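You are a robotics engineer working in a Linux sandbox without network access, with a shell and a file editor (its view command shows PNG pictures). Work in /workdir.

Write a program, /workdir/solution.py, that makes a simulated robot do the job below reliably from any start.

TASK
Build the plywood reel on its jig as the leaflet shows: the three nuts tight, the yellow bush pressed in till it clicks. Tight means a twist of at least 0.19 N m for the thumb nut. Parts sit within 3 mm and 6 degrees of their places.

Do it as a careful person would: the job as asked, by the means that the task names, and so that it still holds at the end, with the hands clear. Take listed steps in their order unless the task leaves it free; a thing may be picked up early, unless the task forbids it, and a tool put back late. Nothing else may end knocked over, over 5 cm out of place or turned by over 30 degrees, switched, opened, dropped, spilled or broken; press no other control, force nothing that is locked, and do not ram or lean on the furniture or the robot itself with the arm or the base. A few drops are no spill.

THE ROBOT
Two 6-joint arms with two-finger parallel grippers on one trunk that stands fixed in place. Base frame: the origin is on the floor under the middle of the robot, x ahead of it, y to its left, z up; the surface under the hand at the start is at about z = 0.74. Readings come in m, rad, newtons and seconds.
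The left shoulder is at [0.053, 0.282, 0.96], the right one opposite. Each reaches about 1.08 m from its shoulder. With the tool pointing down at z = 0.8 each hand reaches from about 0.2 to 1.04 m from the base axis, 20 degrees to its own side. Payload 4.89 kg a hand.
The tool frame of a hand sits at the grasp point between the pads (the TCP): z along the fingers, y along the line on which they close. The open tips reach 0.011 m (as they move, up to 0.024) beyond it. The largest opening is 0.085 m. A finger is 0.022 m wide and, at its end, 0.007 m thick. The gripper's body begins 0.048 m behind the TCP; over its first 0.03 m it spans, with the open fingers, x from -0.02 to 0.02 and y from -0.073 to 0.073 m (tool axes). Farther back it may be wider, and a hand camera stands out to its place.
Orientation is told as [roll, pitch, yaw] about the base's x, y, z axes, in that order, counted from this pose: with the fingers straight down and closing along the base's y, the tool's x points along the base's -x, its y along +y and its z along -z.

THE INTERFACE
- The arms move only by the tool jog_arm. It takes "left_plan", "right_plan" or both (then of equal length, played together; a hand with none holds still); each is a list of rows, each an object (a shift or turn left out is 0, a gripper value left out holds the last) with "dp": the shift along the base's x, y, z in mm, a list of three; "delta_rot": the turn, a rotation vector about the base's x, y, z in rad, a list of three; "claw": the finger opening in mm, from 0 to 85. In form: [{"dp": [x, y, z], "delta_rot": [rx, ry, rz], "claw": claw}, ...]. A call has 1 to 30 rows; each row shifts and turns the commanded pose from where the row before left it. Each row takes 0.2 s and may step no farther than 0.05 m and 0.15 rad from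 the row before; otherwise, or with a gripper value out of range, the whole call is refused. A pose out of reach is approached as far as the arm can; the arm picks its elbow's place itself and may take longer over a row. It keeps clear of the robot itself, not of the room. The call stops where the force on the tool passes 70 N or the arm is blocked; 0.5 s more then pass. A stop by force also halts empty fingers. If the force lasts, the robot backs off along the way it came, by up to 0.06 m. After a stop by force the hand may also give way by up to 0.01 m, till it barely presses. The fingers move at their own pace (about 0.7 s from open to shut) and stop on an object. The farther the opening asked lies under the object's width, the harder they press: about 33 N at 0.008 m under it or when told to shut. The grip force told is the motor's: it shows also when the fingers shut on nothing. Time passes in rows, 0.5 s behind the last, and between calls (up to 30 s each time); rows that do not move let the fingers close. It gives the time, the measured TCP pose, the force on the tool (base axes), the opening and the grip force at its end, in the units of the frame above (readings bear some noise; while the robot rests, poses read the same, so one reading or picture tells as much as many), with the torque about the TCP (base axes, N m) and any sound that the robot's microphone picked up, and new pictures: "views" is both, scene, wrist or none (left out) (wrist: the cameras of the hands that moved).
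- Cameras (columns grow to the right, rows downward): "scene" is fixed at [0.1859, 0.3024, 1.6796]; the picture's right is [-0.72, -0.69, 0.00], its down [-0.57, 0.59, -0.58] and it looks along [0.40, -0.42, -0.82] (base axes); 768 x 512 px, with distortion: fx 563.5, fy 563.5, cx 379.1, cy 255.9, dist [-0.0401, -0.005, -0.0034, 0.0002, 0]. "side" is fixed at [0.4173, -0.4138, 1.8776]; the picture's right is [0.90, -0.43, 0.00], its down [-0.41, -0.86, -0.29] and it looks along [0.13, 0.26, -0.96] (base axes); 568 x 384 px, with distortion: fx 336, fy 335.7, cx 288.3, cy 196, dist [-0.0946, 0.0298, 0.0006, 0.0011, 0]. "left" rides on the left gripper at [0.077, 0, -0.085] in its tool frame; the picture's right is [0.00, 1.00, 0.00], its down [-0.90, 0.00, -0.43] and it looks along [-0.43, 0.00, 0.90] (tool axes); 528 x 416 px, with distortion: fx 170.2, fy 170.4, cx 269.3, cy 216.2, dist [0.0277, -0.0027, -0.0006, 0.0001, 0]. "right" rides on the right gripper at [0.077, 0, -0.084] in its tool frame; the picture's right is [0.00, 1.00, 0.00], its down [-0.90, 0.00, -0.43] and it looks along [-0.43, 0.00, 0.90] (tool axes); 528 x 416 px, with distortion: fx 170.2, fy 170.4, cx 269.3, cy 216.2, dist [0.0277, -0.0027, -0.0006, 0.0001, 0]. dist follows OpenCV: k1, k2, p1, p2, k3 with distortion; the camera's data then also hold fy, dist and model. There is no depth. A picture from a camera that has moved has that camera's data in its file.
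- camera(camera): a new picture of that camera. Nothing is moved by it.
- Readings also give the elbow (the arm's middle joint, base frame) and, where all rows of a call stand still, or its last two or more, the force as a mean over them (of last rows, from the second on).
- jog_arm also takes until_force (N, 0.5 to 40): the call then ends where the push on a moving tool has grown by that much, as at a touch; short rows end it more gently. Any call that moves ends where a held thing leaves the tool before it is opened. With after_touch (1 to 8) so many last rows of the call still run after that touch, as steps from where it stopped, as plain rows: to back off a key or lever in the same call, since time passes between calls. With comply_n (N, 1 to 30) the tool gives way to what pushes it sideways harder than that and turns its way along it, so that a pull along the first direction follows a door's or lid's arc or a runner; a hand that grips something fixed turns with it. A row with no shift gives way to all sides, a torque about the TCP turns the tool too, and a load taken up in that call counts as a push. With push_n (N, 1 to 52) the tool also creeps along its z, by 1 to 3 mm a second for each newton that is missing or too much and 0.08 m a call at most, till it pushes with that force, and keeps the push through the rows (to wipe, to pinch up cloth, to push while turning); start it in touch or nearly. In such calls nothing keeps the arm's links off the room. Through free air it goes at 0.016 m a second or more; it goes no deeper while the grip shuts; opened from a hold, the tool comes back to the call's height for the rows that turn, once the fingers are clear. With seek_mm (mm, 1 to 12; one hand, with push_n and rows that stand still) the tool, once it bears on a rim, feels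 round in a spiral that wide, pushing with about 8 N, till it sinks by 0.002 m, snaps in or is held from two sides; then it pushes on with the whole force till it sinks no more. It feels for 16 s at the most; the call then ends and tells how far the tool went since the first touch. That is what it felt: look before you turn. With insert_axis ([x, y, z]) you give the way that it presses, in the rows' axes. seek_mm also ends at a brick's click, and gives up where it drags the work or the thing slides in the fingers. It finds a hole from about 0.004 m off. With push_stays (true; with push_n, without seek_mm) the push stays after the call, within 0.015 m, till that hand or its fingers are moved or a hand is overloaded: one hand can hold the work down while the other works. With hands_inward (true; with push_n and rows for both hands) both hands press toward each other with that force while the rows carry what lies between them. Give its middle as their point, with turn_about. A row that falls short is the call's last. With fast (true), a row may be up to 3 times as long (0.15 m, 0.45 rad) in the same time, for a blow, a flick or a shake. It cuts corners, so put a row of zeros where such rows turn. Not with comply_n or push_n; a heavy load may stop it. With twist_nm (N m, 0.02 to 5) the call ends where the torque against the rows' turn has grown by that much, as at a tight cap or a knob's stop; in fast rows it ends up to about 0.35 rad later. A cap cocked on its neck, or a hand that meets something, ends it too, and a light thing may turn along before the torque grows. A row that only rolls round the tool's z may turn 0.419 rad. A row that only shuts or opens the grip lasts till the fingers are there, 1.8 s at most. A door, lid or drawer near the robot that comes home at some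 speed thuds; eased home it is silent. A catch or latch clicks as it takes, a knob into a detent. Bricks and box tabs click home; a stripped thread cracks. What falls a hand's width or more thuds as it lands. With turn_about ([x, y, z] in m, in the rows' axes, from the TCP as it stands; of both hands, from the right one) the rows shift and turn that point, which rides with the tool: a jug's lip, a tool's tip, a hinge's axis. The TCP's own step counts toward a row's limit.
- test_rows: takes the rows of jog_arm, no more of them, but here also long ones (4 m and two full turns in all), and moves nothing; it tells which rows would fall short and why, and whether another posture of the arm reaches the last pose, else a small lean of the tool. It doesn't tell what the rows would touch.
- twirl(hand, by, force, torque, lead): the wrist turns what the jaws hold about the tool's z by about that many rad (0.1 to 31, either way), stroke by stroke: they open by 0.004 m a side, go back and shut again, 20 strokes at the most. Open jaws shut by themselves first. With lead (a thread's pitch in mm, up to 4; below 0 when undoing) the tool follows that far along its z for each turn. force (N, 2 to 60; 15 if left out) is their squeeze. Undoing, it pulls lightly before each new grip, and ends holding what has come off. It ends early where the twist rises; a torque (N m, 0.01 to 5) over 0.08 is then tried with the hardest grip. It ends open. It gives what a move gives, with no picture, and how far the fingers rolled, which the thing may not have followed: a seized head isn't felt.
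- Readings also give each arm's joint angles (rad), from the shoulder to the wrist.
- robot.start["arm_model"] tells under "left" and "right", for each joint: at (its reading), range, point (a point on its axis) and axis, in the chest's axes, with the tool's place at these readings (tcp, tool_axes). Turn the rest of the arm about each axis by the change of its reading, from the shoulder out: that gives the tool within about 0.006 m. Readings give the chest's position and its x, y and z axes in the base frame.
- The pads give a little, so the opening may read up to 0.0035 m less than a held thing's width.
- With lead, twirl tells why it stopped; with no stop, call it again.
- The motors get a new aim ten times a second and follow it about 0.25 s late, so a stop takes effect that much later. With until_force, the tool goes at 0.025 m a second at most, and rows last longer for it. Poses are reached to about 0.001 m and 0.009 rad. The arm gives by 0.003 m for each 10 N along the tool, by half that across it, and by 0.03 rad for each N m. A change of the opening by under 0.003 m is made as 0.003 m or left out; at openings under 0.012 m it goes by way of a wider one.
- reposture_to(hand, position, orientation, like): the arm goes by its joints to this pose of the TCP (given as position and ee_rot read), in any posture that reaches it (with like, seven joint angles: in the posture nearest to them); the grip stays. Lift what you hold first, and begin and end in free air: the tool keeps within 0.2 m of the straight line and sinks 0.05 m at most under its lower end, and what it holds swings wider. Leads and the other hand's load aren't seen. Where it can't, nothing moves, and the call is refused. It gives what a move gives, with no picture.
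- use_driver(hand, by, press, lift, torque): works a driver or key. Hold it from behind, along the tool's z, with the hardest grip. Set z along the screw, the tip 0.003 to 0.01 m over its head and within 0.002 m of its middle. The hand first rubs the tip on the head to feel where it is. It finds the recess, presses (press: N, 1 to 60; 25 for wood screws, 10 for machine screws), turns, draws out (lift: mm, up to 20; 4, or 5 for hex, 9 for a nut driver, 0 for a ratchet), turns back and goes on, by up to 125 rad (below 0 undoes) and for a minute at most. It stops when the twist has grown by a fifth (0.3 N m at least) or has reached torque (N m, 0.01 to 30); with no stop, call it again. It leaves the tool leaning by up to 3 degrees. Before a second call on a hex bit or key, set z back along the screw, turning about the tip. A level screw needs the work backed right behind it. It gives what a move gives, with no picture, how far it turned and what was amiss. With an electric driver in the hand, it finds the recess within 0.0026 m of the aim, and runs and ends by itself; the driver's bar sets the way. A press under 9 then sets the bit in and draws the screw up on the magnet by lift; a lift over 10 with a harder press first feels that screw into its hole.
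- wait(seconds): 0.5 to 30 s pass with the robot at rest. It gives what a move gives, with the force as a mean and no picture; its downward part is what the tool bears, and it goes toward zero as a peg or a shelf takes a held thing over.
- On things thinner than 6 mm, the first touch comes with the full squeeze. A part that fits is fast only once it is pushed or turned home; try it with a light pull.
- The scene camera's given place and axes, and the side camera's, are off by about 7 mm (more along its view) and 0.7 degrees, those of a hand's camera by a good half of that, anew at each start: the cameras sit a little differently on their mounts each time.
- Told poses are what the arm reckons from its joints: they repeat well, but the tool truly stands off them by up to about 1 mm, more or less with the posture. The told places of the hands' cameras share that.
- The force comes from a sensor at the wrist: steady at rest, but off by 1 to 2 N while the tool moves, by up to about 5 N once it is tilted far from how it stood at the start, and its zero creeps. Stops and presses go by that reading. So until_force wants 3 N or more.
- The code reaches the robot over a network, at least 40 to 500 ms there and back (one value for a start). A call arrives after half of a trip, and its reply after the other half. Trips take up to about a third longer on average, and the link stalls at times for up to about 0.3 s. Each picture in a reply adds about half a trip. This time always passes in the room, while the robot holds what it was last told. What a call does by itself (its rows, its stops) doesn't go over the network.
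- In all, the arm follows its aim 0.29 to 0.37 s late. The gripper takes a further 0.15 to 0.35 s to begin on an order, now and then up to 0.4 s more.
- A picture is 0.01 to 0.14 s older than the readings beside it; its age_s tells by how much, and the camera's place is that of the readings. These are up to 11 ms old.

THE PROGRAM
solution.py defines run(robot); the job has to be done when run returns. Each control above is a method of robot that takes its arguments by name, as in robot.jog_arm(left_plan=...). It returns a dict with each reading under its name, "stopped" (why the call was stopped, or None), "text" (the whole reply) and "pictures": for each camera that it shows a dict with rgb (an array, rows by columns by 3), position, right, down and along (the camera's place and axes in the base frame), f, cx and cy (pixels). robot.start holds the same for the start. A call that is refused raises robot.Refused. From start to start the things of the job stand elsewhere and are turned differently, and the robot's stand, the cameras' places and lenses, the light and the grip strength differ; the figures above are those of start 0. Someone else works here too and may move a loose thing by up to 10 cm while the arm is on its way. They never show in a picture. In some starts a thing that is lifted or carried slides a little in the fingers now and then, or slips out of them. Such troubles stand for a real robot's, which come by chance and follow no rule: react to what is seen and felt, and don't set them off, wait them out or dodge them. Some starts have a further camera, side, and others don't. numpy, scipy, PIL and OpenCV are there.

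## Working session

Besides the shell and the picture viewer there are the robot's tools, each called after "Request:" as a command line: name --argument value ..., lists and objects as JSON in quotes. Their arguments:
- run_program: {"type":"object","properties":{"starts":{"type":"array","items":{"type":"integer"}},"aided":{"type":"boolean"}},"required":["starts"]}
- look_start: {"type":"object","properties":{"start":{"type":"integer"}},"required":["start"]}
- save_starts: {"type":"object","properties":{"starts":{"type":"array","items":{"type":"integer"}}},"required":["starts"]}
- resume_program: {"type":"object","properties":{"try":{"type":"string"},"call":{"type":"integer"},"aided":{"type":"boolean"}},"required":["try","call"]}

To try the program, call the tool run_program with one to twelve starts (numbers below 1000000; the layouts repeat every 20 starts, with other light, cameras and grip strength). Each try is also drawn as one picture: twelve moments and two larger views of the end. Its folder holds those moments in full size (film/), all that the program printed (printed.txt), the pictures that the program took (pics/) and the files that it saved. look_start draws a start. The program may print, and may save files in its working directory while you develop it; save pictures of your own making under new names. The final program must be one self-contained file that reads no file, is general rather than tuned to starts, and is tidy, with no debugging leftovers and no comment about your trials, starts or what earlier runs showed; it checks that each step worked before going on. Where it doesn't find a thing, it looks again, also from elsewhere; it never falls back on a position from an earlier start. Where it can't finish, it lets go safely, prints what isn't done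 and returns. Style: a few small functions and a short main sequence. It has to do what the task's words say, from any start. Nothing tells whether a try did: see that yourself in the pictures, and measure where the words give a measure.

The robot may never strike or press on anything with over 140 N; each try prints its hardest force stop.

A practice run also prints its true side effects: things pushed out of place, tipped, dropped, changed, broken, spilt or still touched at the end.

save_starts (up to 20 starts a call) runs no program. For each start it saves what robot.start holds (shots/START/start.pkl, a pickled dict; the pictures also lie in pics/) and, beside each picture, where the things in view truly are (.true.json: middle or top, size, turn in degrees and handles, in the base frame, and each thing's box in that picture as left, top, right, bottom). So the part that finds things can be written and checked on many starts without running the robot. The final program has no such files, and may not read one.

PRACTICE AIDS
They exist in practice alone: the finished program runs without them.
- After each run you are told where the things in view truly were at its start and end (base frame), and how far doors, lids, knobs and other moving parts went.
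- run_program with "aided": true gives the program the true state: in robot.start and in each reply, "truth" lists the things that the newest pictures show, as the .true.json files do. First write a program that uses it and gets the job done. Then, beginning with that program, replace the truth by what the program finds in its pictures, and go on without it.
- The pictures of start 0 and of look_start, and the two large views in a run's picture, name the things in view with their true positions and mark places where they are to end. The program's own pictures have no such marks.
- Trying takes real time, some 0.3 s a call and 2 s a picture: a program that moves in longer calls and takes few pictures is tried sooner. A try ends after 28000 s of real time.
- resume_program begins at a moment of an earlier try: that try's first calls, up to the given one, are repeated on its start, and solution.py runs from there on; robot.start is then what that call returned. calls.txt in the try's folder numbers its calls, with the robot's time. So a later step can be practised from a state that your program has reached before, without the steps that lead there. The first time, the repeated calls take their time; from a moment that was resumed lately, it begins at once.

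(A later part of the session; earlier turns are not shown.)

```bash
cd /workdir && cat src/c_hand.py src/d_cell.py
```

```text
# ---------------------------------------------------------------- hands

class Retry(Exception):
    """Something is not as expected: look again, then go on."""


class GiveUp(Exception):
    """The job cannot be finished."""


DOWN = np.diag([-1.0, 1.0, -1.0, 1.0])


def tool_pose(position, yaw=0.0, lean=(0, 0, 0)):
    return frame(position, lean) @ spin(yaw) @ DOWN


def lean_and_yaw(pose):
    """Splits the turn of an upright frame into a lean (rotation vector) and a yaw."""
    axis = np.cross(UP, pose[:3, 2])
    lean = axis / (norm(axis) + 1e-12) * np.arctan2(norm(axis), pose[2, 2])
    return lean, rotvec(frame(turn=-lean) @ pose)[2]


def raised(pose, height):
    return frame((0, 0, height)) @ pose


def backed(tool, distance):
    return tool @ frame((0, 0, -distance))


def path(start, end, step=0.035):
    """Tool poses on the straight way from one to the other; the wrist never rolls past its back."""
    a, b = (np.hstack([pose[:3, 3], *lean_and_yaw(pose @ DOWN)]) for pose in (start, end))
    count = int(max(norm(b[:3] - a[:3]) / step, (norm(b[3:6] - a[3:6]) + abs(b[6] - a[6])) / 0.13)) + 1
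    return [tool_pose(x[:3], x[6], x[3:6]) for x in np.linspace(a, b, count + 1)[1:]]


class Hand:
    def __init__(self, robot, side):
        self.robot, self.side, self.sign = robot, side, 1 if side == "left" else -1
        self.shoulder = np.add(robot.start["chest position"], robot.start["arm_model"][side]["point"][0])
        self.home = tool_pose((0.42, 0.55 * self.sign, 1.06))
        self.mount = np.eye(4)  # how the camera sits off its told place
        self.jig = None  # the pose of the lower flange, as this arm reckons
        self.lenses = []  # the camera's told place in the tool frame, picture by picture
        self.part = self.grasp = None  # what it holds, and the tool's pose in that part's frame
        self.sounds = ""
        self.read(robot.start)

    def read(self, reply):
        turn = Rotation.from_euler("xyz", reply[self.side + "_ee_rot"]).as_rotvec()
        self.pose = frame(reply[self.side + "_position"], turn) @ DOWN
        self.opening = reply[self.side + "_opening"] / MM
        self.reply = reply
        self.sounds += reply.get("heard") or ""
        if self.part:
            self.part.pose = self.pose @ inv(self.grasp)
            if "left the tool" in (reply["stopped"] or "") or self.opening < 3:
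                name, self.part = self.part.shape.name, None
                raise Retry(f"the {name} slipped out of the fingers")
        return reply["stopped"]

    def jog(self, rows, **options):
        return self.read(self.robot.jog_arm(**{self.side + "_plan": rows}, **options))

    def follow(self, poses, opening=None, touch=None):
        """Goes through the poses. With touch (N) it stops at a contact and tells so; else a stop is a fault."""
        rows = []
        for a, b in zip([self.pose, *poses], poses):
            shift, turn = b[:3, 3] - a[:3, 3], rotvec(b @ inv(a))
            count = int(max(norm(shift) / 0.048, norm(turn) / 0.145)) + 1
            rows += [{"dp": (shift / count / MM).tolist(), "delta_rot": (turn / count).tolist()}] * count
        if opening is not None:
            rows[0] = {**rows[0], "claw": float(opening)}
        for first in range(0, len(rows), 30):
            stop = self.jog(rows[first:first + 30], **({"until_force": touch} if touch else {}))
            if stop and not touch:
                raise Retry(f"the {self.side} arm was stopped: {stop}")
            if stop:
                return True
        miss = inv(poses[-1]) @ self.pose
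        if norm(miss[:3, 3]) > 6 * MM or norm(rotvec(miss)) > 4 * DEG:
            log("short", miss, [l for l in self.reply["text"].splitlines() if "reach" in l])  # dev
            raise Retry(f"the {self.side} arm did not get where it was sent")
        return False

    def move(self, pose, opening=None, touch=None, step=0.035):
        return self.follow([self.in_reach(pose) for pose in path(self.pose, pose, step)], opening, touch)

    def claw(self, opening):
        self.jog([{"claw": float(np.clip(opening, 0, 85))}, {}])

    def twirl(self):
        return self.read(self.robot.twirl(hand=self.side, by=31, force=25, torque=0.3, lead=1.0))

    def unwind(self):
        """Rolls the wrist back to the middle of its range."""
        self.jog([{"delta_rot": [0, 0, self.reply[self.side + "_joint angles"][6] / 24]}] * 24)

    def look(self):
        """Takes a picture. The camera's place is steadier than the readings, so the pose follows from it."""
        self.jog([{}], views="wrist")
        picture = self.reply["pictures"][self.side]
        axes = np.column_stack([picture[name] for name in ("right", "down", "along")])
        told = frame(picture["position"], Rotation.from_matrix(axes).as_rotvec())
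        self.lenses.append(inv(self.pose) @ told)
        lens = np.mean(self.lenses, 0)
        self.pose = told @ inv(frame(lens[:3, 3], rotvec(lens)))
        if self.part:
            self.part.pose = self.pose @ inv(self.grasp)
        return View(picture, told, self)

    def reaches(self, tool):
        """Whether the arm gets there with its elbow a little bent and its wrist within its range."""
        wrist = tool[:3, 3] - 0.242 * tool[:3, 2] - self.shoulder
        radius = max(np.hypot(*wrist[:2]), 0.14)
        azimuth = np.arctan2(wrist[1], wrist[0]) + self.sign * np.arcsin(0.134 / radius)
        link = np.cross(tool[:3, 2], polar(1, azimuth + np.pi / 2))
        if radius < 0.25 or norm(link) < 0.4:
            return False
        link /= norm(link)
        joint = wrist - 0.1 * link
        roll = np.arctan2(link @ -tool[:3, 1], link @ -tool[:3, 0])
        unwound = abs(roll - lean_and_yaw(tool @ DOWN)[1] + azimuth) < np.pi
        return np.hypot(joint @ polar(1, azimuth), joint[2]) < 0.808 and abs(roll) < 2.7 and unwound

    def in_reach(self, tool):
        """The pose itself, or else leant outward just so far that the arm gets there."""
        axis = np.cross(tool[:3, 3] - self.shoulder, UP)
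        for angle in np.arange(0, 0.7, 0.02):
            leant = frame(tool[:3, 3], axis / norm(axis) * angle) @ frame(-tool[:3, 3]) @ tool
            if self.reaches(leant):
                return leant
        return tool


# ---------------------------------------------------------------- the bench

# Where the TCP grips an upright part, its width there, how deep it goes into its seat (mm); how many there are.
Handling = namedtuple("Handling", "point width depth count")
HANDLING = {TUBE: Handling((0, 0, 88), 32, 5.5, 1), STAVE: Handling((69.5, 0, 89), 11, 6, 6),
            UPPER: Handling((0, 0, 45), 35, 36, 1), NUT: Handling((0, 0, 29), 24.5, 12, 3),
            BUSH: Handling((0, 0, 38.5), 35.5, 12, 1)}
FLAT = (3, 3, 0.3, 0.05, 0.05, 3)  # slack of a thing that stands on a known level
FREE = (4, 4, 4, 4, 4, 6)


class Part:
    def __init__(self, shape, pose):
        self.shape, self.pose, self.seat = shape, pose, None

    @property
    def middle(self):
        return apply(self.pose, self.shape.middle)


def gap(boxes, pose, points):
    """How near the points come to boxes at a pose."""
    local = apply(inv(pose), points)
    for axis in 2, 1, 0:
        local = local[(local[:, axis] > boxes[..., axis].min() - 0.02) & (local[:, axis] < boxes[..., axis].max() + 0.02)]
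    local = np.ascontiguousarray(local.T)
    return min(np.maximum(low[:, None] - local, local - high[:, None]).max(0).min(initial=0.02) for low, high in boxes)


def hand_gap(tool, opening, points):
    boxes = gripper(opening)
    rise = tool[2, :3] * boxes
    return min(gap(boxes, tool, points), tool[2, 3] + rise.min(1).sum(1).min() - TABLE + 3 * MM)


def part_gap(shape, pose, points):
    local = apply(inv(pose), points)
    radial = np.hypot(local[:, 0], local[:, 1]) - max(ring.outer for ring in shape.rings) * MM
    return np.maximum(np.maximum(shape.box[0] - local, local - shape.box[1]).max(1), radial).min(initial=1)


def near(points, place, radius):
    return points[norm(points[:, :2] - place[:2], axis=1) < radius]


def nearest(views, point, count=3):
    shown = [view for view in views if view.sees(point[None])[0]]
    return sorted(shown, key=lambda view: norm(view.camera[:3, 3] - point))[:count]


class Cell:
    """The two hands and all that is known of the bench."""

    def __init__(self, robot):
        self.hands = [Hand(robot, "left"), Hand(robot, "right")]
        self.parts = []
        self.jig = None  # the pose of the lower flange
        self.ground = None  # the chart's mask of the table top
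        self.fixtures = np.zeros((0, 3))

    def obstacles(self, but=None):
        return np.vstack([self.fixtures] + [apply(part.pose, part.shape.cloud)
                                            for part in self.parts if part is not but])

    def travel(self, hand, tool, opening=None):
        """Rises, crosses at a height that clears everything, and comes down to a pose."""
        other = self.hands[hand is self.hands[0]]
        if tool is not hand.home and norm(other.pose[:3, 3] - other.home[:3, 3]) > 0.02:
            self.travel(other, other.home, 85)
        points, wide = self.obstacles(hand.part), max(hand.opening, opening or 0)

        def clear(pose):
            around = near(points, pose[:3, 3], 0.3)
            return hand_gap(pose, wide, around) > 10 * MM and not (
                hand.part and part_gap(hand.part.shape, pose @ inv(hand.grasp), around) < 10 * MM)

        lowest = max(hand.pose[2, 3], tool[2, 3])
        for z in np.arange(lowest, max(lowest + 0.01, 1.13), 0.012):
            start, end = (raised(pose, z - pose[2, 3]) for pose in (hand.pose, tool))
            if all(clear(hand.in_reach(pose)) for pose in [start, *path(start, end)]):
                break
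        if z - hand.pose[2, 3] > 2 * MM:
            hand.move(start)
        hand.move(end, opening)
        if z - tool[2, 3] > 2 * MM:
            hand.move(tool, step=0.025)

    def survey(self, shift=0.0):
        """Pictures of the whole table from above."""
        views = []
        for hand in self.hands:
            for x, y in (0.56, 0.44), (0.8, 0.44), (0.8, 0.24), (0.56, 0.24), (0.68, 0.05):
                self.travel(hand, tool_pose((x + shift, hand.sign * (y + shift), 1.05), 8 * shift), 85)
                views.append(hand.look())
        return views

    def circle(self, place):
        """Close pictures of one place, from all round."""
        hand = min(self.hands, key=lambda hand: norm(place[:2] - hand.shoulder[:2]))
        views = []
        for yaw in -2.2, -1.1, 0.0, 1.1, 2.2:
            self.travel(hand, tool_pose(place * [1, 1, 0] + polar(-0.06, yaw, 0.95), yaw), 85)
            views.append(hand.look())
        return views

    def find_ground(self, views):
        """Marks the table top on the chart, without the leaflet's stand, which becomes an obstacle."""
        table = chart(views, "table", TABLE)
        contours = cv2.findContours((table > 0.5).astype(np.uint8), cv2.RETR_EXTERNAL, cv2.CHAIN_APPROX_SIMPLE)[0]
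        self.ground = np.zeros(table.shape, np.uint8)
        cv2.fillConvexPoly(self.ground, cv2.convexHull(max(contours, key=cv2.contourArea)), 1)
        edge = np.zeros((461, 461))
        edge[230:245, 20:441], edge[215:230, 20:441] = 1, -1
        contrast = chart(views, "paper", TABLE) - table
        for score, place in peaks(contrast, edge / edge.clip(0).sum(), np.arange(-30, 31) * DEG, self.ground, 1):
            log("leaflet", score, place)  # dev
            sheet = apply(frame(turn=(0, 25 * DEG, 0)), block((0, -0.22, 0), (0, 0.22, 0.3), 8 * MM))
            back = sheet * [-1, 1, 1] + [0.26, 0, 0]
            self.fixtures = apply(raised(place, TABLE), np.vstack([sheet, back]))
            corners = apply(place, [(0, -0.22, 0), (0, 0.22, 0), (0.6, 0.22, 0), (0.6, -0.22, 0)])
            cells = (corners[:, 1::-1] - [COLUMNS[0], ROWS[0]]) / STEP
            cv2.fillConvexPoly(self.ground, cells.round().astype(np.int32), 0)

    def find_jig(self, views):
        """The lower flange is the wooden disc that lies on a dark plate."""
        wood, dark = (chart(views, colour, TABLE + 0.02) for colour in ("wood", "dark"))
        radius = np.hypot(*np.mgrid[-150:151, -150:151])
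        disc, rim = radius < 123, (radius > 130) & (radius < 150)
        found = peaks(wood - dark, disc / disc.sum() - rim / rim.sum(), [0.0], 1, 1)
        log("jig", found)  # dev
        if found and found[0][0] > 0.6:
            self.jig = raised(found[0][1], TABLE + 10 * MM)

    def calibrate(self, hand, survey):
        """Fits the hand's camera, and the jig, to pictures of the lower flange from several sides."""
        views = nearest([view for view in survey if view.hand is hand], self.jig[:3, 3])
        for x, z, yaw, lean in (0, 0.25, 0, 0), (-0.05, 0.19, 0, -0.3), (0, 0.18, -1.9, 0), (0, 0.18, 1.9, 0):
            self.travel(hand, tool_pose(self.jig[:3, 3] + (x, 0, z), yaw, (0, lean, 0)), 85)
            views.append(hand.look())
        level = (10, 10, 0.01, 0.01, 0.01)
        pose = refine(LOWER, self.jig, views, (*level, 0.01), reaches=(12, 8, 5, 3, 2), hand=hand)
        pose = best_of(LOWER, [pose @ spin(angle * DEG) for angle in range(-60, 60)], views[-4:], 1)
        self.jig = hand.jig = refine(LOWER, pose, views, (*level, 2), reaches=(2, 1.5, 1.5), hand=hand)
        log("calibrated", hand.side, hand.mount, self.jig, support(LOWER, self.jig, views))  # dev
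        if support(LOWER, self.jig, views) < 0.6:
            raise GiveUp("the lower flange is not clearly seen")
        return views[-4:-3]

    def add_fixtures(self):
        """Adds the jig and the rack that the staves stand in to the obstacles."""
        studs = [polar(STUD_CIRCLE * MM, k * 120 * DEG) + block((-2 * MM, -2 * MM, 0), (2 * MM, 2 * MM, 0.136))
                 for k in range(3)]
        jig = np.vstack([LOWER.cloud, block((-0.135, -0.14, 0), (0.135, 0.14, 0)), *studs])
        staves = [part for part in self.parts if part.shape is STAVE]
        rack = frame(np.mean([part.middle for part in staves], 0) * [1, 1, 0] + [0, 0, TABLE + 0.02],
                     (0, 0, np.median([lean_and_yaw(part.pose)[1] for part in staves])))
        self.fixtures = np.vstack([self.fixtures, apply(self.jig, jig),
                                   apply(rack, block((-0.093, -0.105, 0), (0.093, 0.105, 0)))])

    def find(self, shape, views):
        """Adds the missing parts of one kind that the pictures show."""
        for tip in (0.0,):
            found = []
            for score, pose in search(shape, tip, views, self.ground, HANDLING[shape].count + 5):
                close = nearest(views, apply(pose, shape.middle))
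                if close and shape is UPPER:
                    pose = refine(shape, pose, close, (5, 5, 1, 0.05, 0.05, 0.01))
                    pose = best_of(shape, [pose @ spin(angle * DEG) for angle in range(-60, 60, 2)], close, 1)
                if close:
                    pose = refine(shape, pose, close, (4, 4, 4, 0.5, 0.5, 6), reaches=(3, 2, 1.5))
                    found.append((support(shape, pose, close, 0.8), score, Part(shape, pose)))
            log("found", shape.name, [(round(a, 2), round(b, 2), c.middle) for a, b, c in found])  # dev
            for quality, score, part in sorted(found, key=lambda item: -item[0] - item[1]):
                taken = norm(part.middle - self.jig[:3, 3]) < 0.03 or any(
                    norm(part.middle - other.middle) < 0.02 for other in self.parts)
                if quality > 0.5 and self.missing(shape) and not taken:
                    self.parts.append(part)

    def missing(self, shape):
        return HANDLING[shape].count - sum(part.shape is shape for part in self.parts)

    def take_stock(self, views):
        """Finds all loose parts anew; while some are missing, it looks again from other places."""
        self.parts = [part for part in self.parts if part.seat]
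        for shift in 0.05, -0.05, None:
            for shape in filter(self.missing, HANDLING):
                self.find(shape, views)
            if shift is None or not any(map(self.missing, HANDLING)):
                return
            views = views + self.survey(shift)

    def set_up(self):
        for shift in 0.0, 0.05, -0.05:
            views = self.survey(shift)
            self.find_jig(views)
            if self.jig is not None:
                break
        else:
            raise GiveUp("the jig is not found")
        self.find_ground(views)
        for hand in self.hands[::-1]:
            views += self.calibrate(hand, views)
        self.find_ground(views)
        self.take_stock(views)
        if self.missing(STAVE):
            raise GiveUp("not all staves are found")
        self.add_fixtures()
```

```bash
cd /workdir && cat src/e_steps.py src/z_dev.py; cat tmp/off.py tmp/calls.py tmp/t_mess.py
```

```text
# ---------------------------------------------------------------- picking and placing

# A part's place in the lower flange's frame.
Seat = namedtuple("Seat", "name shape place")
Plan = namedtuple("Plan", "hand grasp width goal")


def grasps(shape):
    """Tool poses in the part's frame, along its axis, from which it can be put into its seat."""
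    yaws = (-90, 90) if shape is STAVE else range(-180, 180, 15)
    return [tool_pose(np.multiply(HANDLING[shape].point, MM), yaw * DEG) for yaw in yaws]


def standoff(shape):
    """How far back from its grasp the fingertips are clear above the part."""
    return shape.height - HANDLING[shape].point[2] * MM + 0.04


def cost(hand, tool, opening, points):
    """How awkward it is to work at this tool pose and to come to it along the tool's axis."""
    if not hand.reaches(tool) or not hand.reaches(backed(tool, 0.012)):
        return np.inf
    around = near(points, tool[:3, 3], 0.25)
    room = min(hand_gap(backed(tool, back), opening, around) for back in (0, 0.02, 0.04))
    if room < 1 * MM:
        return np.inf
    return abs(lean_and_yaw(tool @ DOWN)[1]) + 3 * ramp(room, 10 * MM, 0) + norm(tool[:3, 3] - hand.shoulder)


def plan_mount(cell, part, goal):
    """The best hand, grasp and turn for taking a part straight to a goal; None if there is none."""
    shape, width, points = part.shape, HANDLING[part.shape].width, cell.obstacles(part)
    if part.pose[2, 2] < np.cos(12 * DEG):
        return None
    options = []
    for hand in cell.hands:
        picks = [(cost(hand, part.pose @ grasp, width + 14, points), grasp) for grasp in grasps(shape)]
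        picks = sorted((pick for pick in picks if pick[0] < np.inf), key=lambda pick: pick[0])
        for first, grasp in picks[:None if shape.symmetry else 1]:
            for angle in np.arange(0, 2 * np.pi - 0.01, shape.symmetry or 15 * DEG):
                second = cost(hand, goal @ spin(angle) @ grasp, width + 10, points)
                options.append((first + second, Plan(hand, grasp, width, goal @ spin(angle))))
    total, plan = min(options, key=lambda option: option[0], default=(np.inf, None))
    return plan if total < np.inf else None


def confirm(part, views, slack):
    """Fits a part anew; it has to be about where it was thought to be."""
    pose = refine(part.shape, part.pose, views, slack)
    quality = support(part.shape, pose, views)
    log("confirm", part.shape.name, inv(part.pose) @ pose, quality)  # dev
    if quality < 0.45:
        raise Retry(f"the {part.shape.name} is not where it was")
    part.pose = pose


def pick(cell, part, plan):
    hand, shape = plan.hand, part.shape
    cell.travel(hand, backed(part.pose @ plan.grasp, standoff(shape)), plan.width + 14)
    confirm(part, [hand.look()], (4, 4, 1.5, 0.3, 0.3, 3 if shape.symmetry else 0.01))
    hand.move(backed(part.pose @ plan.grasp, standoff(shape) - 0.008))
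    if hand.move(part.pose @ plan.grasp, touch=8):
        raise Retry(f"the fingers met something on their way to the {shape.name}")
    confirm(part, [hand.look()], (2, 2, 1, 0.3, 0.3, 2 if shape.symmetry else 0.01))
    hand.claw(0)
    log("gripped", shape.name, hand.side, hand.opening, inv(plan.grasp) @ inv(part.pose) @ hand.pose)  # dev
    if abs(hand.opening - plan.width) > 3.5:
        raise Retry(f"the {shape.name} is not in the fingers as it should be")
    slip = (inv(plan.grasp) @ inv(part.pose) @ hand.pose)[:3, 3]
    hand.part, hand.grasp = part, plan.grasp @ frame(slip * [1, 0, 1])


def measure_grasp(hand, view):
    """Finds how the part sits in the fingers. It may have slid between the pads; a stave does so along its arc."""
    shape, held = hand.part.shape, hand.part.pose

    def slid(across, down):
        if shape is STAVE:
            return held @ frame((0, 0, -down * MM), (0, 0, across / HANDLING[STAVE].point[0]))
        return view.tool @ frame((across * MM, 0, down * MM)) @ inv(hand.grasp)

    def fitted(slide, within):
        pose = refine(shape, slid(*slide), [view], slack, view.tool, (2, 1.5)) if within == 1 else slid(*slide)
        return support(shape, pose, [view], within) - 0.003 * np.dot(slide, slide), pose

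    slack = (0.6, 0.5, 0.6, 0.3, 0.6, 2 if shape is UPPER else 0.5)
    slides = sorted(grid(np.arange(-7.5, 8, 1.5), np.arange(-3, 8, 1.5)), key=lambda slide: -fitted(slide, 1.5)[0])
    quality, pose = max((fitted(slide, 1) for slide in [(0, 0), *slides[:4]]), key=lambda fit: fit[0])
    log("in hand", shape.name, inv(view.tool) @ pose @ hand.grasp, quality, fitted((0, 0), 1)[0], slides[0])  # dev
    hand.part.pose, hand.grasp = pose, inv(pose) @ view.tool


def local_goal(hand, place, view):
    """The seat as this picture shows it, on the flange that holds it."""
    shape = hand.part.shape
    base, pose = (UPPER, raised(hand.jig, 0.1)) if shape in (NUT, BUSH) else (LOWER, hand.jig)
    fit = pose if shape is UPPER else refine(base, pose, [view], (0.7, 0.7, 0.01, 0.01, 0.01, 0.2), reaches=(2, 1.5))
    log("base", inv(pose) @ fit, support(base, fit, [view]))  # dev
    return fit @ inv(pose) @ hand.jig @ place


def align(hand, pose):
    """Brings the held part to a pose as exactly as the joints allow."""
    middle = hand.part.shape.middle * [1, 1, 0]
    for _ in range(4):
        hand.move(pose @ hand.grasp)
        hand.look()
        miss = (apply(hand.part.pose, middle) - apply(pose, middle))[:2]
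        log("align", miss / MM)  # dev
        if norm(miss) < 0.5 * MM:
            break


def height_over(part, pose):
    return part.middle[2] - apply(pose, part.shape.middle)[2]


def insert(cell, hand, place):
    """Carries the held part to its place on the jig and lowers it in, feeling for the way where it bears."""
    part, shape = hand.part, hand.part.shape
    depth = HANDLING[shape].depth * MM
    outside = frame((0.015 if shape is STAVE else 0, 0, 0))
    cell.travel(hand, raised(hand.jig @ place @ outside, depth + 0.014) @ hand.grasp)
    for _ in range(3):
        view = hand.look()
        measure_grasp(hand, view)
        goal = local_goal(hand, place, view)
        hand.move(raised(goal @ outside, depth + 0.008) @ hand.grasp)
        align(hand, raised(goal, depth + 0.004))
        stopped = hand.move(raised(hand.pose, -height_over(part, goal) - 0.5 * MM), touch=6)
        log("lowered", stopped, height_over(part, goal) / MM, hand.reply[hand.side + "_wrist_force"])  # dev
        if height_over(part, goal) > 2 * MM:
            hand.jog([{}, {}], push_n=12, seek_mm=3)
            log("sought", (hand.reply["stopped"] or "")[30:70], height_over(part, goal) / MM, inv(goal) @ part.pose)  # dev
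        if height_over(part, goal) < 2 * MM:
            return
        hand.move(raised(hand.pose, depth + 0.008 - height_over(part, goal)))
        outside = np.eye(4)
    raise Retry(f"the {shape.name} does not go into its seat")


def release(hand):
    hand.part = None
    hand.claw(hand.opening + 12)


def mount(cell, seat):
    """Takes a loose part to its seat and sees that it sits there."""
    shape = seat.shape
    loose = [part for part in cell.parts if part.shape is shape and not part.seat]
    if not loose:
        raise GiveUp(f"a {shape.name} is not found")
    for part in sorted(loose, key=lambda part: norm(part.middle - cell.jig[:3, 3])):
        plan = plan_mount(cell, part, cell.jig @ seat.place)
        if plan:
            break
    else:
        raise GiveUp(f"no {shape.name} can be taken to its place")
    hand, place = plan.hand, inv(cell.jig) @ plan.goal
    pick(cell, part, plan)
    insert(cell, hand, place)
    release(hand)
    hand.move(backed(hand.pose, standoff(shape)))
    part.pose = hand.jig @ place
    confirm(part, [hand.look()], (1, 1, 3, 1, 1, 1 if shape.symmetry else 0.01))
    if height_over(part, cell.jig @ place) > 2.5 * MM:
        raise Retry(f"the {shape.name} is not down in its seat")
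    part.seat = seat


def hand_over(cell, place, opening):
    """Brings the better placed hand, pointing down, over a point; returns it and the tool's pose at the point."""
    points = cell.fixtures
    options = [(cost(hand, tool_pose(place), opening, points), hand) for hand in cell.hands]
    total, hand = min(options, key=lambda option: option[0])
    if total == np.inf:
        raise GiveUp("the reel is out of reach")
    cell.travel(hand, tool_pose(place + 0.035 * UP), opening)
    return hand, tool_pose(place)


def tighten(cell, nut):
    """Screws a nut down till the twist rises, and sees that it is down on the flange."""
    grip = np.multiply(HANDLING[NUT].point, MM)
    hand, tool = hand_over(cell, apply(nut.pose, grip), 38)
    confirm(nut, [hand.look()], (1, 1, 1, 0.3, 0.3, 0.01))
    if hand.move(tool_pose(apply(nut.pose, grip)), touch=8):
        raise Retry("the fingers met something on their way to the nut")
    for _ in range(5):
        stop = hand.twirl()
        log("twirled", stop, hand.pose, hand.reply.get("heard"), [l for l in hand.reply["text"].splitlines() if "rolled" in l or "strokes" in l])  # dev
        if stop:
            break
    hand.claw(38)
    hand.unwind()
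    hand.move(raised(hand.pose, 0.03))
    nut.pose = raised(cell.jig @ nut.seat.place, -6 * MM)
    confirm(nut, [hand.look()], (1, 1, 3, 0.3, 0.3, 0.01))
    if "twist" not in (stop or "") or height_over(nut, cell.jig @ nut.seat.place) > -3.5 * MM:
        raise Retry("a nut does not come tight")


def press(cell, bush):
    """Presses the bush home with the fingertips on its head."""
    hand, tool = hand_over(cell, apply(bush.pose, (0, 0, BUSH.height + fingertip(18) * MM)), 18)
    hand.move(raised(tool, 0.008))
    hand.move(raised(tool, -0.002), touch=8)
    for _ in range(2):
        hand.jog([{}] * 15, push_n=52)
        log("pressed", inv(tool) @ hand.pose, [h.sounds for h in cell.hands])  # dev
        if any("snap" in hand.sounds for hand in cell.hands):
            break
    hand.move(raised(hand.pose, 0.03), 50)
    confirm(bush, [hand.look()], (1, 1, 3, 1, 1, 0.01))


SEATS = [Seat("tube", TUBE, frame((0, 0, 6.5 * MM))),
         *[Seat(f"stave {n}", STAVE, raised(POCKETS[k], 6 * MM)) for n, k in enumerate((5, 4, 0, 3, 1, 2), 1)],
         Seat("upper flange", UPPER, frame((0, 0, 0.1))),
         *[Seat(f"nut {k + 1}", NUT, frame(polar(STUD_CIRCLE * MM, k * 120 * DEG, 124 * MM))) for k in range(3)],
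         Seat("bush", BUSH, frame((0, 0, 125.5 * MM)))]


def run(robot):
    cell = Cell(robot)
    cell.set_up()
    for seat in SEATS:
        if seat.shape is BUSH:
            nuts = [part for part in cell.parts if part.shape is NUT]
            for nut in nuts + nuts:
                tighten(cell, nut)
        for attempt in range(3):
            try:
                mount(cell, seat)
                break
            except Retry as reason:
                log("RETRY", reason)  # dev
                print("RETRY", len(_CALLS), reason)  # dev
                for hand in cell.hands:
                    if hand.opening < 80:
                        release(hand)
                        hand.move(backed(hand.pose, 0.05))
                        if "not where it was" not in str(reason):  # dev
                            cell.circle(hand.pose[:3, 3])  # dev
                            cell.survey()  # dev
                            return  # dev
                cell.take_stock(cell.survey())
    press(cell, [part for part in cell.parts if part.shape is BUSH][0])
    for hand in cell.hands:
        cell.travel(hand, hand.home, 85)


# ---------------------------------------------------------------- dev
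import pickle, traceback, time as _time
_LOG, _CALLS, _NOW = [], [], [0.0]
def _fmt(x):
    if isinstance(x, np.ndarray) and x.shape == (4, 4):
        return "<%s|%s>" % (" ".join("%.1f" % v for v in x[:3, 3] * 1000), " ".join("%.1f" % v for v in rotvec(x) / DEG))
    if isinstance(x, np.ndarray):
        return "[" + " ".join("%.3f" % v if abs(x).max() < 1.2 and len(x) == 3 else "%.1f" % v for v in x) + "]"
    if isinstance(x, (list, tuple)):
        return "(" + " ".join(map(_fmt, x)) + ")"
    if isinstance(x, (float, np.floating)):
        return "%.2f" % x
    return str(x)
def log(*a):
    _LOG.append("#%d t%.0f " % (len(_CALLS), _NOW[0]) + " ".join(map(_fmt, a)))
    with open("log.txt", "a") as f: f.write(_LOG[-1] + "\n")
    if _CELL: _SNAP[len(_CALLS)] = _state(_CELL[-1])
_SNAP = {}
def _state(c):
    return dict(mounts={h.side: h.mount for h in c.hands}, lenses={h.side: [np.mean(h.lenses, 0)] if h.lenses else [] for h in c.hands}, jig=c.jig, jigs={h.side: h.jig for h in c.hands}, ground=c.ground, fixtures=c.fixtures,
                parts=[(p.shape.name, p.pose, p.seat and p.seat.name) for p in c.parts], held={h.side: (c.parts.index(h.part), h.grasp) for h in c.hands if h.part})
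def restore(robot, name, call=None):
    d = pickle.load(open("/workdir/runs/" + name + "/log.pkl", "rb"))
    st = d["state"] if call is None or "snaps" not in d else d["snaps"][max(k for k in d["snaps"] if k <= call)]
    robot.start = {**pickle.load(open("/workdir/shots/0/start.pkl", "rb")), **d.get("start", {}), **robot.start}
    c = Cell(robot); c.jig, c.ground, c.fixtures = st["jig"], st["ground"], st["fixtures"]
    sh = {s.name: s for s in HANDLING}; se = {s.name: s for s in SEATS}
    for n, pose, seat in st["parts"]:
        p = Part(sh[n], pose); p.seat = seat and se.get(seat, Seat(seat, None, None)); c.parts.append(p)
    for h in c.hands:
        h.jig = st.get("jigs", {}).get(h.side, c.jig)
        h.mount, h.lenses = st["mounts"][h.side], list(st["lenses"][h.side])
        if h.side in st.get("held", {}): h.part, h.grasp = c.parts[st["held"][h.side][0]], st["held"][h.side][1]
    return c
class _Spy:
    def __init__(s, robot): s.r, s.start, s.Refused = robot, robot.start, robot.Refused
    def __getattr__(s, name):
        def call(**kw):
            rep = getattr(s.r, name)(**kw)
            slim = {k: v for k, v in rep.items() if k != "pictures"}
            slim["pictures"] = {c: {k: v for k, v in p.items() if k != "rgb"} for c, p in (rep.get("pictures") or {}).items()}
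            _CALLS.append((name, kw, slim)); _NOW[0] = rep.get("time", _NOW[0])
            return rep
        return call
_run, _Cell, _CELL = run, Cell, []
class Cell(_Cell):
    def __init__(s, robot): _Cell.__init__(s, robot); _CELL.append(s)
def run(robot):
    t0 = _time.time()
    try:
        (_dev if "_dev" in globals() else _run)(_Spy(robot))
    except Exception:
        log("CRASH", traceback.format_exc()[-900:]); print(_LOG[-1][-300:])
    finally:
        pickle.dump(dict(calls=_CALLS, state=_state(_CELL[-1]), snaps=_SNAP, start={k: v for k, v in robot.start.items() if k in ("arm_model", "chest position", "truth")}), open("log.pkl", "wb"))
        print("retries", sum("RETRY" in l for l in _LOG), "real %.0f s" % (_time.time() - t0))
# offline helpers
import pickle, glob, time, sys
import numpy as np
np.set_printoptions(suppress=True,linewidth=200,precision=2)
for f in sorted(glob.glob('/workdir/src/[a-y]_*.py')): exec(compile(open(f).read(),f,'exec'))
class FH:
    def __init__(s): s.mount=np.eye(4)
def toolpose(rep,side):
    p=np.eye(4); p[:3,:3]=Rotation.from_euler('xyz',rep[side+'_ee_rot']).as_matrix()@np.diag([-1.,1,-1]); p[:3,3]=rep[side+'_position']; return p
def mkview(rep,side,H):
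    h=H[side]; h.pose=toolpose(rep,side); h.opening=rep[side+'_opening']*1000
    p=rep['pictures'][side]; told=frame(p['position'],Rotation.from_matrix(np.column_stack([p['right'],p['down'],p['along']])).as_rotvec())
    return View(p,told,h)
def load(s):
    lg=pickle.load(open(f'/workdir/runs/009_start{s}/log.pkl','rb')); H={'left':FH(),'right':FH()}
    T={}
    for _,_,r in lg:
        for t in r['truth']:
            if not any(np.allclose(t['centre'],u['centre'],atol=.003) for u in T.get(t['name'],[])): T.setdefault(t['name'],[]).append(t)
    return [(tag,side,mkview(r,side,H)) for tag,side,r in lg],H,T
def six(p): return np.r_[p[:3,3]*1000,rotvec(p)/DEG]
def draw(view,items,z=3,crop=None,reach=1.5,fingers=False):
    im=cv2.resize(view.picture['rgb'][...,::-1].copy(),None,fx=z,fy=z,interpolation=cv2.INTER_CUBIC)
    allp=[]
    for shape,pose in items:
        shown,n,found,shift,cl=view.edges(shape,pose,reach)
        px=view.project(apply(pose,shape.point[shown])); allp.append(px)
        for p,s,c in zip(px,shift,cl):
            cv2.circle(im,tuple(np.round(((p+.5)*z-.5)*16).astype(int)),16,(0,255,0) if c>.2 and abs(s)<1 else (0,0,255),-1,cv2.LINE_AA,4)
    if fingers:
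        for b in view.fingers:
            c=grid(*b.T); px=view.project(apply(view.tool,c))
            cv2.polylines(im,[cv2.convexHull(((px+.5)*z).astype(np.int32))],True,(255,255,0),1)
    if crop:
        a=np.vstack(allp)
        if len(a)==0: return np.zeros((crop,crop,3),np.uint8)
        c=(a.min(0)+a.max(0))/2*z; h=max((a.max(0)-a.min(0)).max()*z/2+8*z,20*z)
        im=cv2.resize(cv2.getRectSubPix(im,(int(2*h),int(2*h)),tuple(map(float,c))),(crop,crop),interpolation=cv2.INTER_AREA)
    return im
def sheet(ims,cols,out='/workdir/tmp/m.png'):
    ims=list(ims)
    while len(ims)%cols: ims.append(np.zeros_like(ims[0]))
    cv2.imwrite(out,np.vstack([np.hstack(ims[i:i+cols]) for i in range(0,len(ims),cols)]))
def calibrate_off(V,H,T):
    j=T['lower reel flange'][0]['centre']; out={}
    for side in H:
        vs=[v for t,s,v in V if t=='cal' and s==side]
        p=frame([j[0]+.004,j[1]-.003,.75])
        p=refine(LOWER,p,vs,(10,10,1,.05,.05,.5),reaches=(12,8,5,3,2),hand=H[side])
        out[side]=refine(LOWER,p,vs,(10,10,1,.05,.05,2),reaches=(2,1.5,1.5),hand=H[side])
    return out
def calibrate_off(V,H,T):
    j=T['lower reel flange'][0]['centre']; out={}
    for side in H:
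        vs=[v for t,s,v in V if t in('cal','survey') and s==side]
        p=frame([j[0]+.004,j[1]-.003,.75])
        p=refine(LOWER,p,vs,(10,10,1,.05,.05,.5),reaches=(12,8,5,3,2),hand=H[side])
        out[side]=refine(LOWER,p,vs,(10,10,1,.05,.05,2),reaches=(2,1.5,1.5),hand=H[side])
    return out
def wallmiss(shape,pose,views,reach=2):
    """per sample: how far (mm) the real edge lies outward along the wall normal"""
    rows=[]
    for v in views:
        shown,n,found,shift,cl=v.edges(shape,pose,reach)
        P=apply(pose,shape.point[shown]); W=shape.wall[shown]@pose[:3,:3].T
        g=((v.project(P+1e-4*W)-v.project(P))*n).sum(1)*10
        gz=((v.project(P+1e-4*pose[:3,2])-v.project(P))*n).sum(1)*10
        ok=(cl>.3)&(abs(g)>.3)
        rows.append(np.c_[shown,shift,g,gz][ok])
    return np.vstack(rows)
def groups(shape,rows,minn=15):
    i=rows[:,0].astype(int); r=np.hypot(*shape.point[i,:2].T)*1000; z=shape.point[i,2]*1000
    radial=abs((shape.wall[i,:2]*shape.point[i,:2]).sum(1))/(r/1000)>.9999
    key=[('sm',round(a,1),0) if shape.smooth[k] else (('arc' if abs(shape.face[k,2])>.5 else 'v'),round(a,1),round(b,1) if abs(shape.face[k,2])>.5 else 0) if c else ('other',round(a/20)*20,round(b,1) if abs(shape.face[k,2])>.5 else -1) for k,a,b,c in zip(i,r,z,radial)]
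    for k in sorted(set(key)):
        m=np.array([q==k for q in key])
        if m.sum()<minn: continue
        A=rows[m][:,2:4]; y=rows[m][:,1]; w=np.ones(len(y))
        for _ in range(8):
            x=np.linalg.solve((A.T*w)@A+np.eye(2)*.3,(A.T*w)@y); w=1/(1+((y-A@x)/.3)**2)
        print('   ',k,m.sum(),'dr(med) %.2f'%np.median(y/A[:,0]),'dr,dz',x)

exec(open('/workdir/src/z_dev.py').read().split('def log')[0])
def log(*a): print(" ".join(map(_fmt,a)))
SH={s.name:s for s in (LOWER,UPPER,STAVE,TUBE,NUT,BUSH)}
class Run:
    def __init__(s,name):
        s.dir='/workdir/runs/'+name; d=pickle.load(open(s.dir+'/log.pkl','rb')); s.calls=d['calls']; s.state=d['state']; s.H={k:FH() for k in ('left','right')}
        for k in s.H: s.H[k].mount=s.state['mounts'][k]; s.H[k].side=k
        s.pics=[i+1 for i,c in enumerate(s.calls) if c[2]['pictures']]
        import os; s.files=sorted(f for f in os.listdir(s.dir+'/pics') if f.endswith(('left.png','right.png')) and not f.startswith('000'))
        s.files.sort(key=lambda f:int(f.split('_')[0])); s.files=s.files[-len(s.pics):]
    def view(s,n):
        n=max(k for k in s.pics if k<=n); rep=s.calls[n-1][2]; side=list(rep['pictures'])[0]; p=dict(rep['pictures'][side])
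        p['rgb']=cv2.imread(s.dir+'/pics/'+s.files[s.pics.index(n)])[...,::-1].copy()
        told=frame(p['position'],Rotation.from_matrix(np.column_stack([p['right'],p['down'],p['along']])).as_rotvec())
        h=s.H[side]; lens=np.mean(s.state['lenses'][side],0); h.pose=told@inv(frame(lens[:3,3],rotvec(lens))); h.opening=rep[side+'_opening']*1000
        return View(p,told,h)
    def views(s,a,b): return [s.view(n) for n in s.pics if a<=n<=b]
    def img(s,n,box=(134,110,404,380),size=400):
        im=s.view(n).picture['rgb'][...,::-1]
        if box: im=im[box[1]:box[3],box[0]:box[2]]
        im=cv2.resize(im,(size,int(size*im.shape[0]/im.shape[1])),interpolation=cv2.INTER_CUBIC); cv2.putText(im,s.dir[-7:]+' #%d'%n,(4,16),0,.55,(0,0,255),1); return im
import sys,pickle,numpy as np
d=pickle.load(open('/workdir/runs/'+sys.argv[1]+'/log.pkl','rb')); a,b=int(sys.argv[2]),int(sys.argv[3]); name=sys.argv[4] if len(sys.argv)>4 else None
for i,(n,kw,r) in enumerate(d['calls'],1):
    if a<=i<=b:
        side=kw.get('hand') or ('left' if 'left_plan' in kw else 'right'); rows=kw.get(side+'_plan',[])
        f=lambda v,k=1,p=1:' '.join('%.*f'%(p,x*k) for x in v)
        print(i,side[0],n[:3],len(rows),{k:v for k,v in kw.items() if 'plan' not in k and k!='hand'} or '','p',f(r[side+'_position'],1000),'r',f(r[side+'_ee_rot'],57.3),'o %.1f'%(r[side+'_opening']*1000),'F',f(r[side+'_wrist_force']),r.get('heard') or '',(r['stopped'] or '')[:45],
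          [(f(t['centre'],1000,0),t['tilt']) for t in r.get('truth',[]) if name and name in t['name']] or '')
def _dev(robot):
    import zlib
    rng = np.random.default_rng(zlib.crc32(robot.start["pictures"]["scene"]["rgb"].tobytes()))
    cell = Cell(robot); cell.set_up(); records = []
    late = rng.random() < 0.5
    for seat in SEATS:
        try:
            if rng.random() > {STAVE: 0.3 if late else 0.5, TUBE: 0.3 if late else 0.8, UPPER: 0.3 if late else 1, NUT: 1, BUSH: 1}[seat.shape]:
                mount(cell, seat); continue
            loose = sorted((p for p in cell.parts if p.shape is seat.shape and not p.seat), key=lambda p: norm(p.middle - cell.jig[:3, 3]))
            plans = [(p, plan_mount(cell, p, cell.jig @ seat.place)) for p in loose]
            plans = [x for x in plans if x[1]]
            if not plans: continue
            part, plan = plans[0]; hand = plan.hand
            pick(cell, part, plan)
            start = part.middle
            end = raised(plan.goal, 0.03) @ hand.grasp
            z = {STAVE: 0.99, TUBE: 0.99, UPPER: 0.94, NUT: 0.93, BUSH: 0.94}[seat.shape]
            hand.move(raised(hand.pose, z - hand.pose[2, 3]))
            way = [hand.in_reach(p) for p in path(hand.pose, raised(end, z - end[2, 3]))]
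            k = int(len(way) * rng.random() ** 1.5)
            cell.parts.remove(part); hand.part = None
            if k: hand.follow(way[:k])
            hand.follow(way[k:k + 4], 85)
            hand.jog([{}] * 5); hand.move(raised(hand.pose, 0.04))
            first = len(_CALLS); log("DROP", seat.name, k, len(way), hand.sounds); hand.sounds = ""
            place = (start + hand.pose[:3, 3]) / 2
            cell.circle(place); cell.survey()
            records.append(dict(name=seat.shape.name, first=first, last=len(_CALLS), place=place, known=[(p.shape.name, p.pose, bool(p.seat)) for p in cell.parts]))
            pickle.dump(records, open("records.pkl", "wb"))
        except (Retry, GiveUp) as reason:
            log("RETRY", reason)
            for hand in cell.hands:
                if hand.opening < 80:
                    release(hand); hand.move(backed(hand.pose, 0.06))
            if "not where" in str(reason):
                loose = [p for p in cell.parts if p.shape is seat.shape and not p.seat]
                if loose: cell.parts.remove(min(loose, key=lambda p: min(norm(p.middle - h.pose[:3, 3]) for h in cell.hands)))
```

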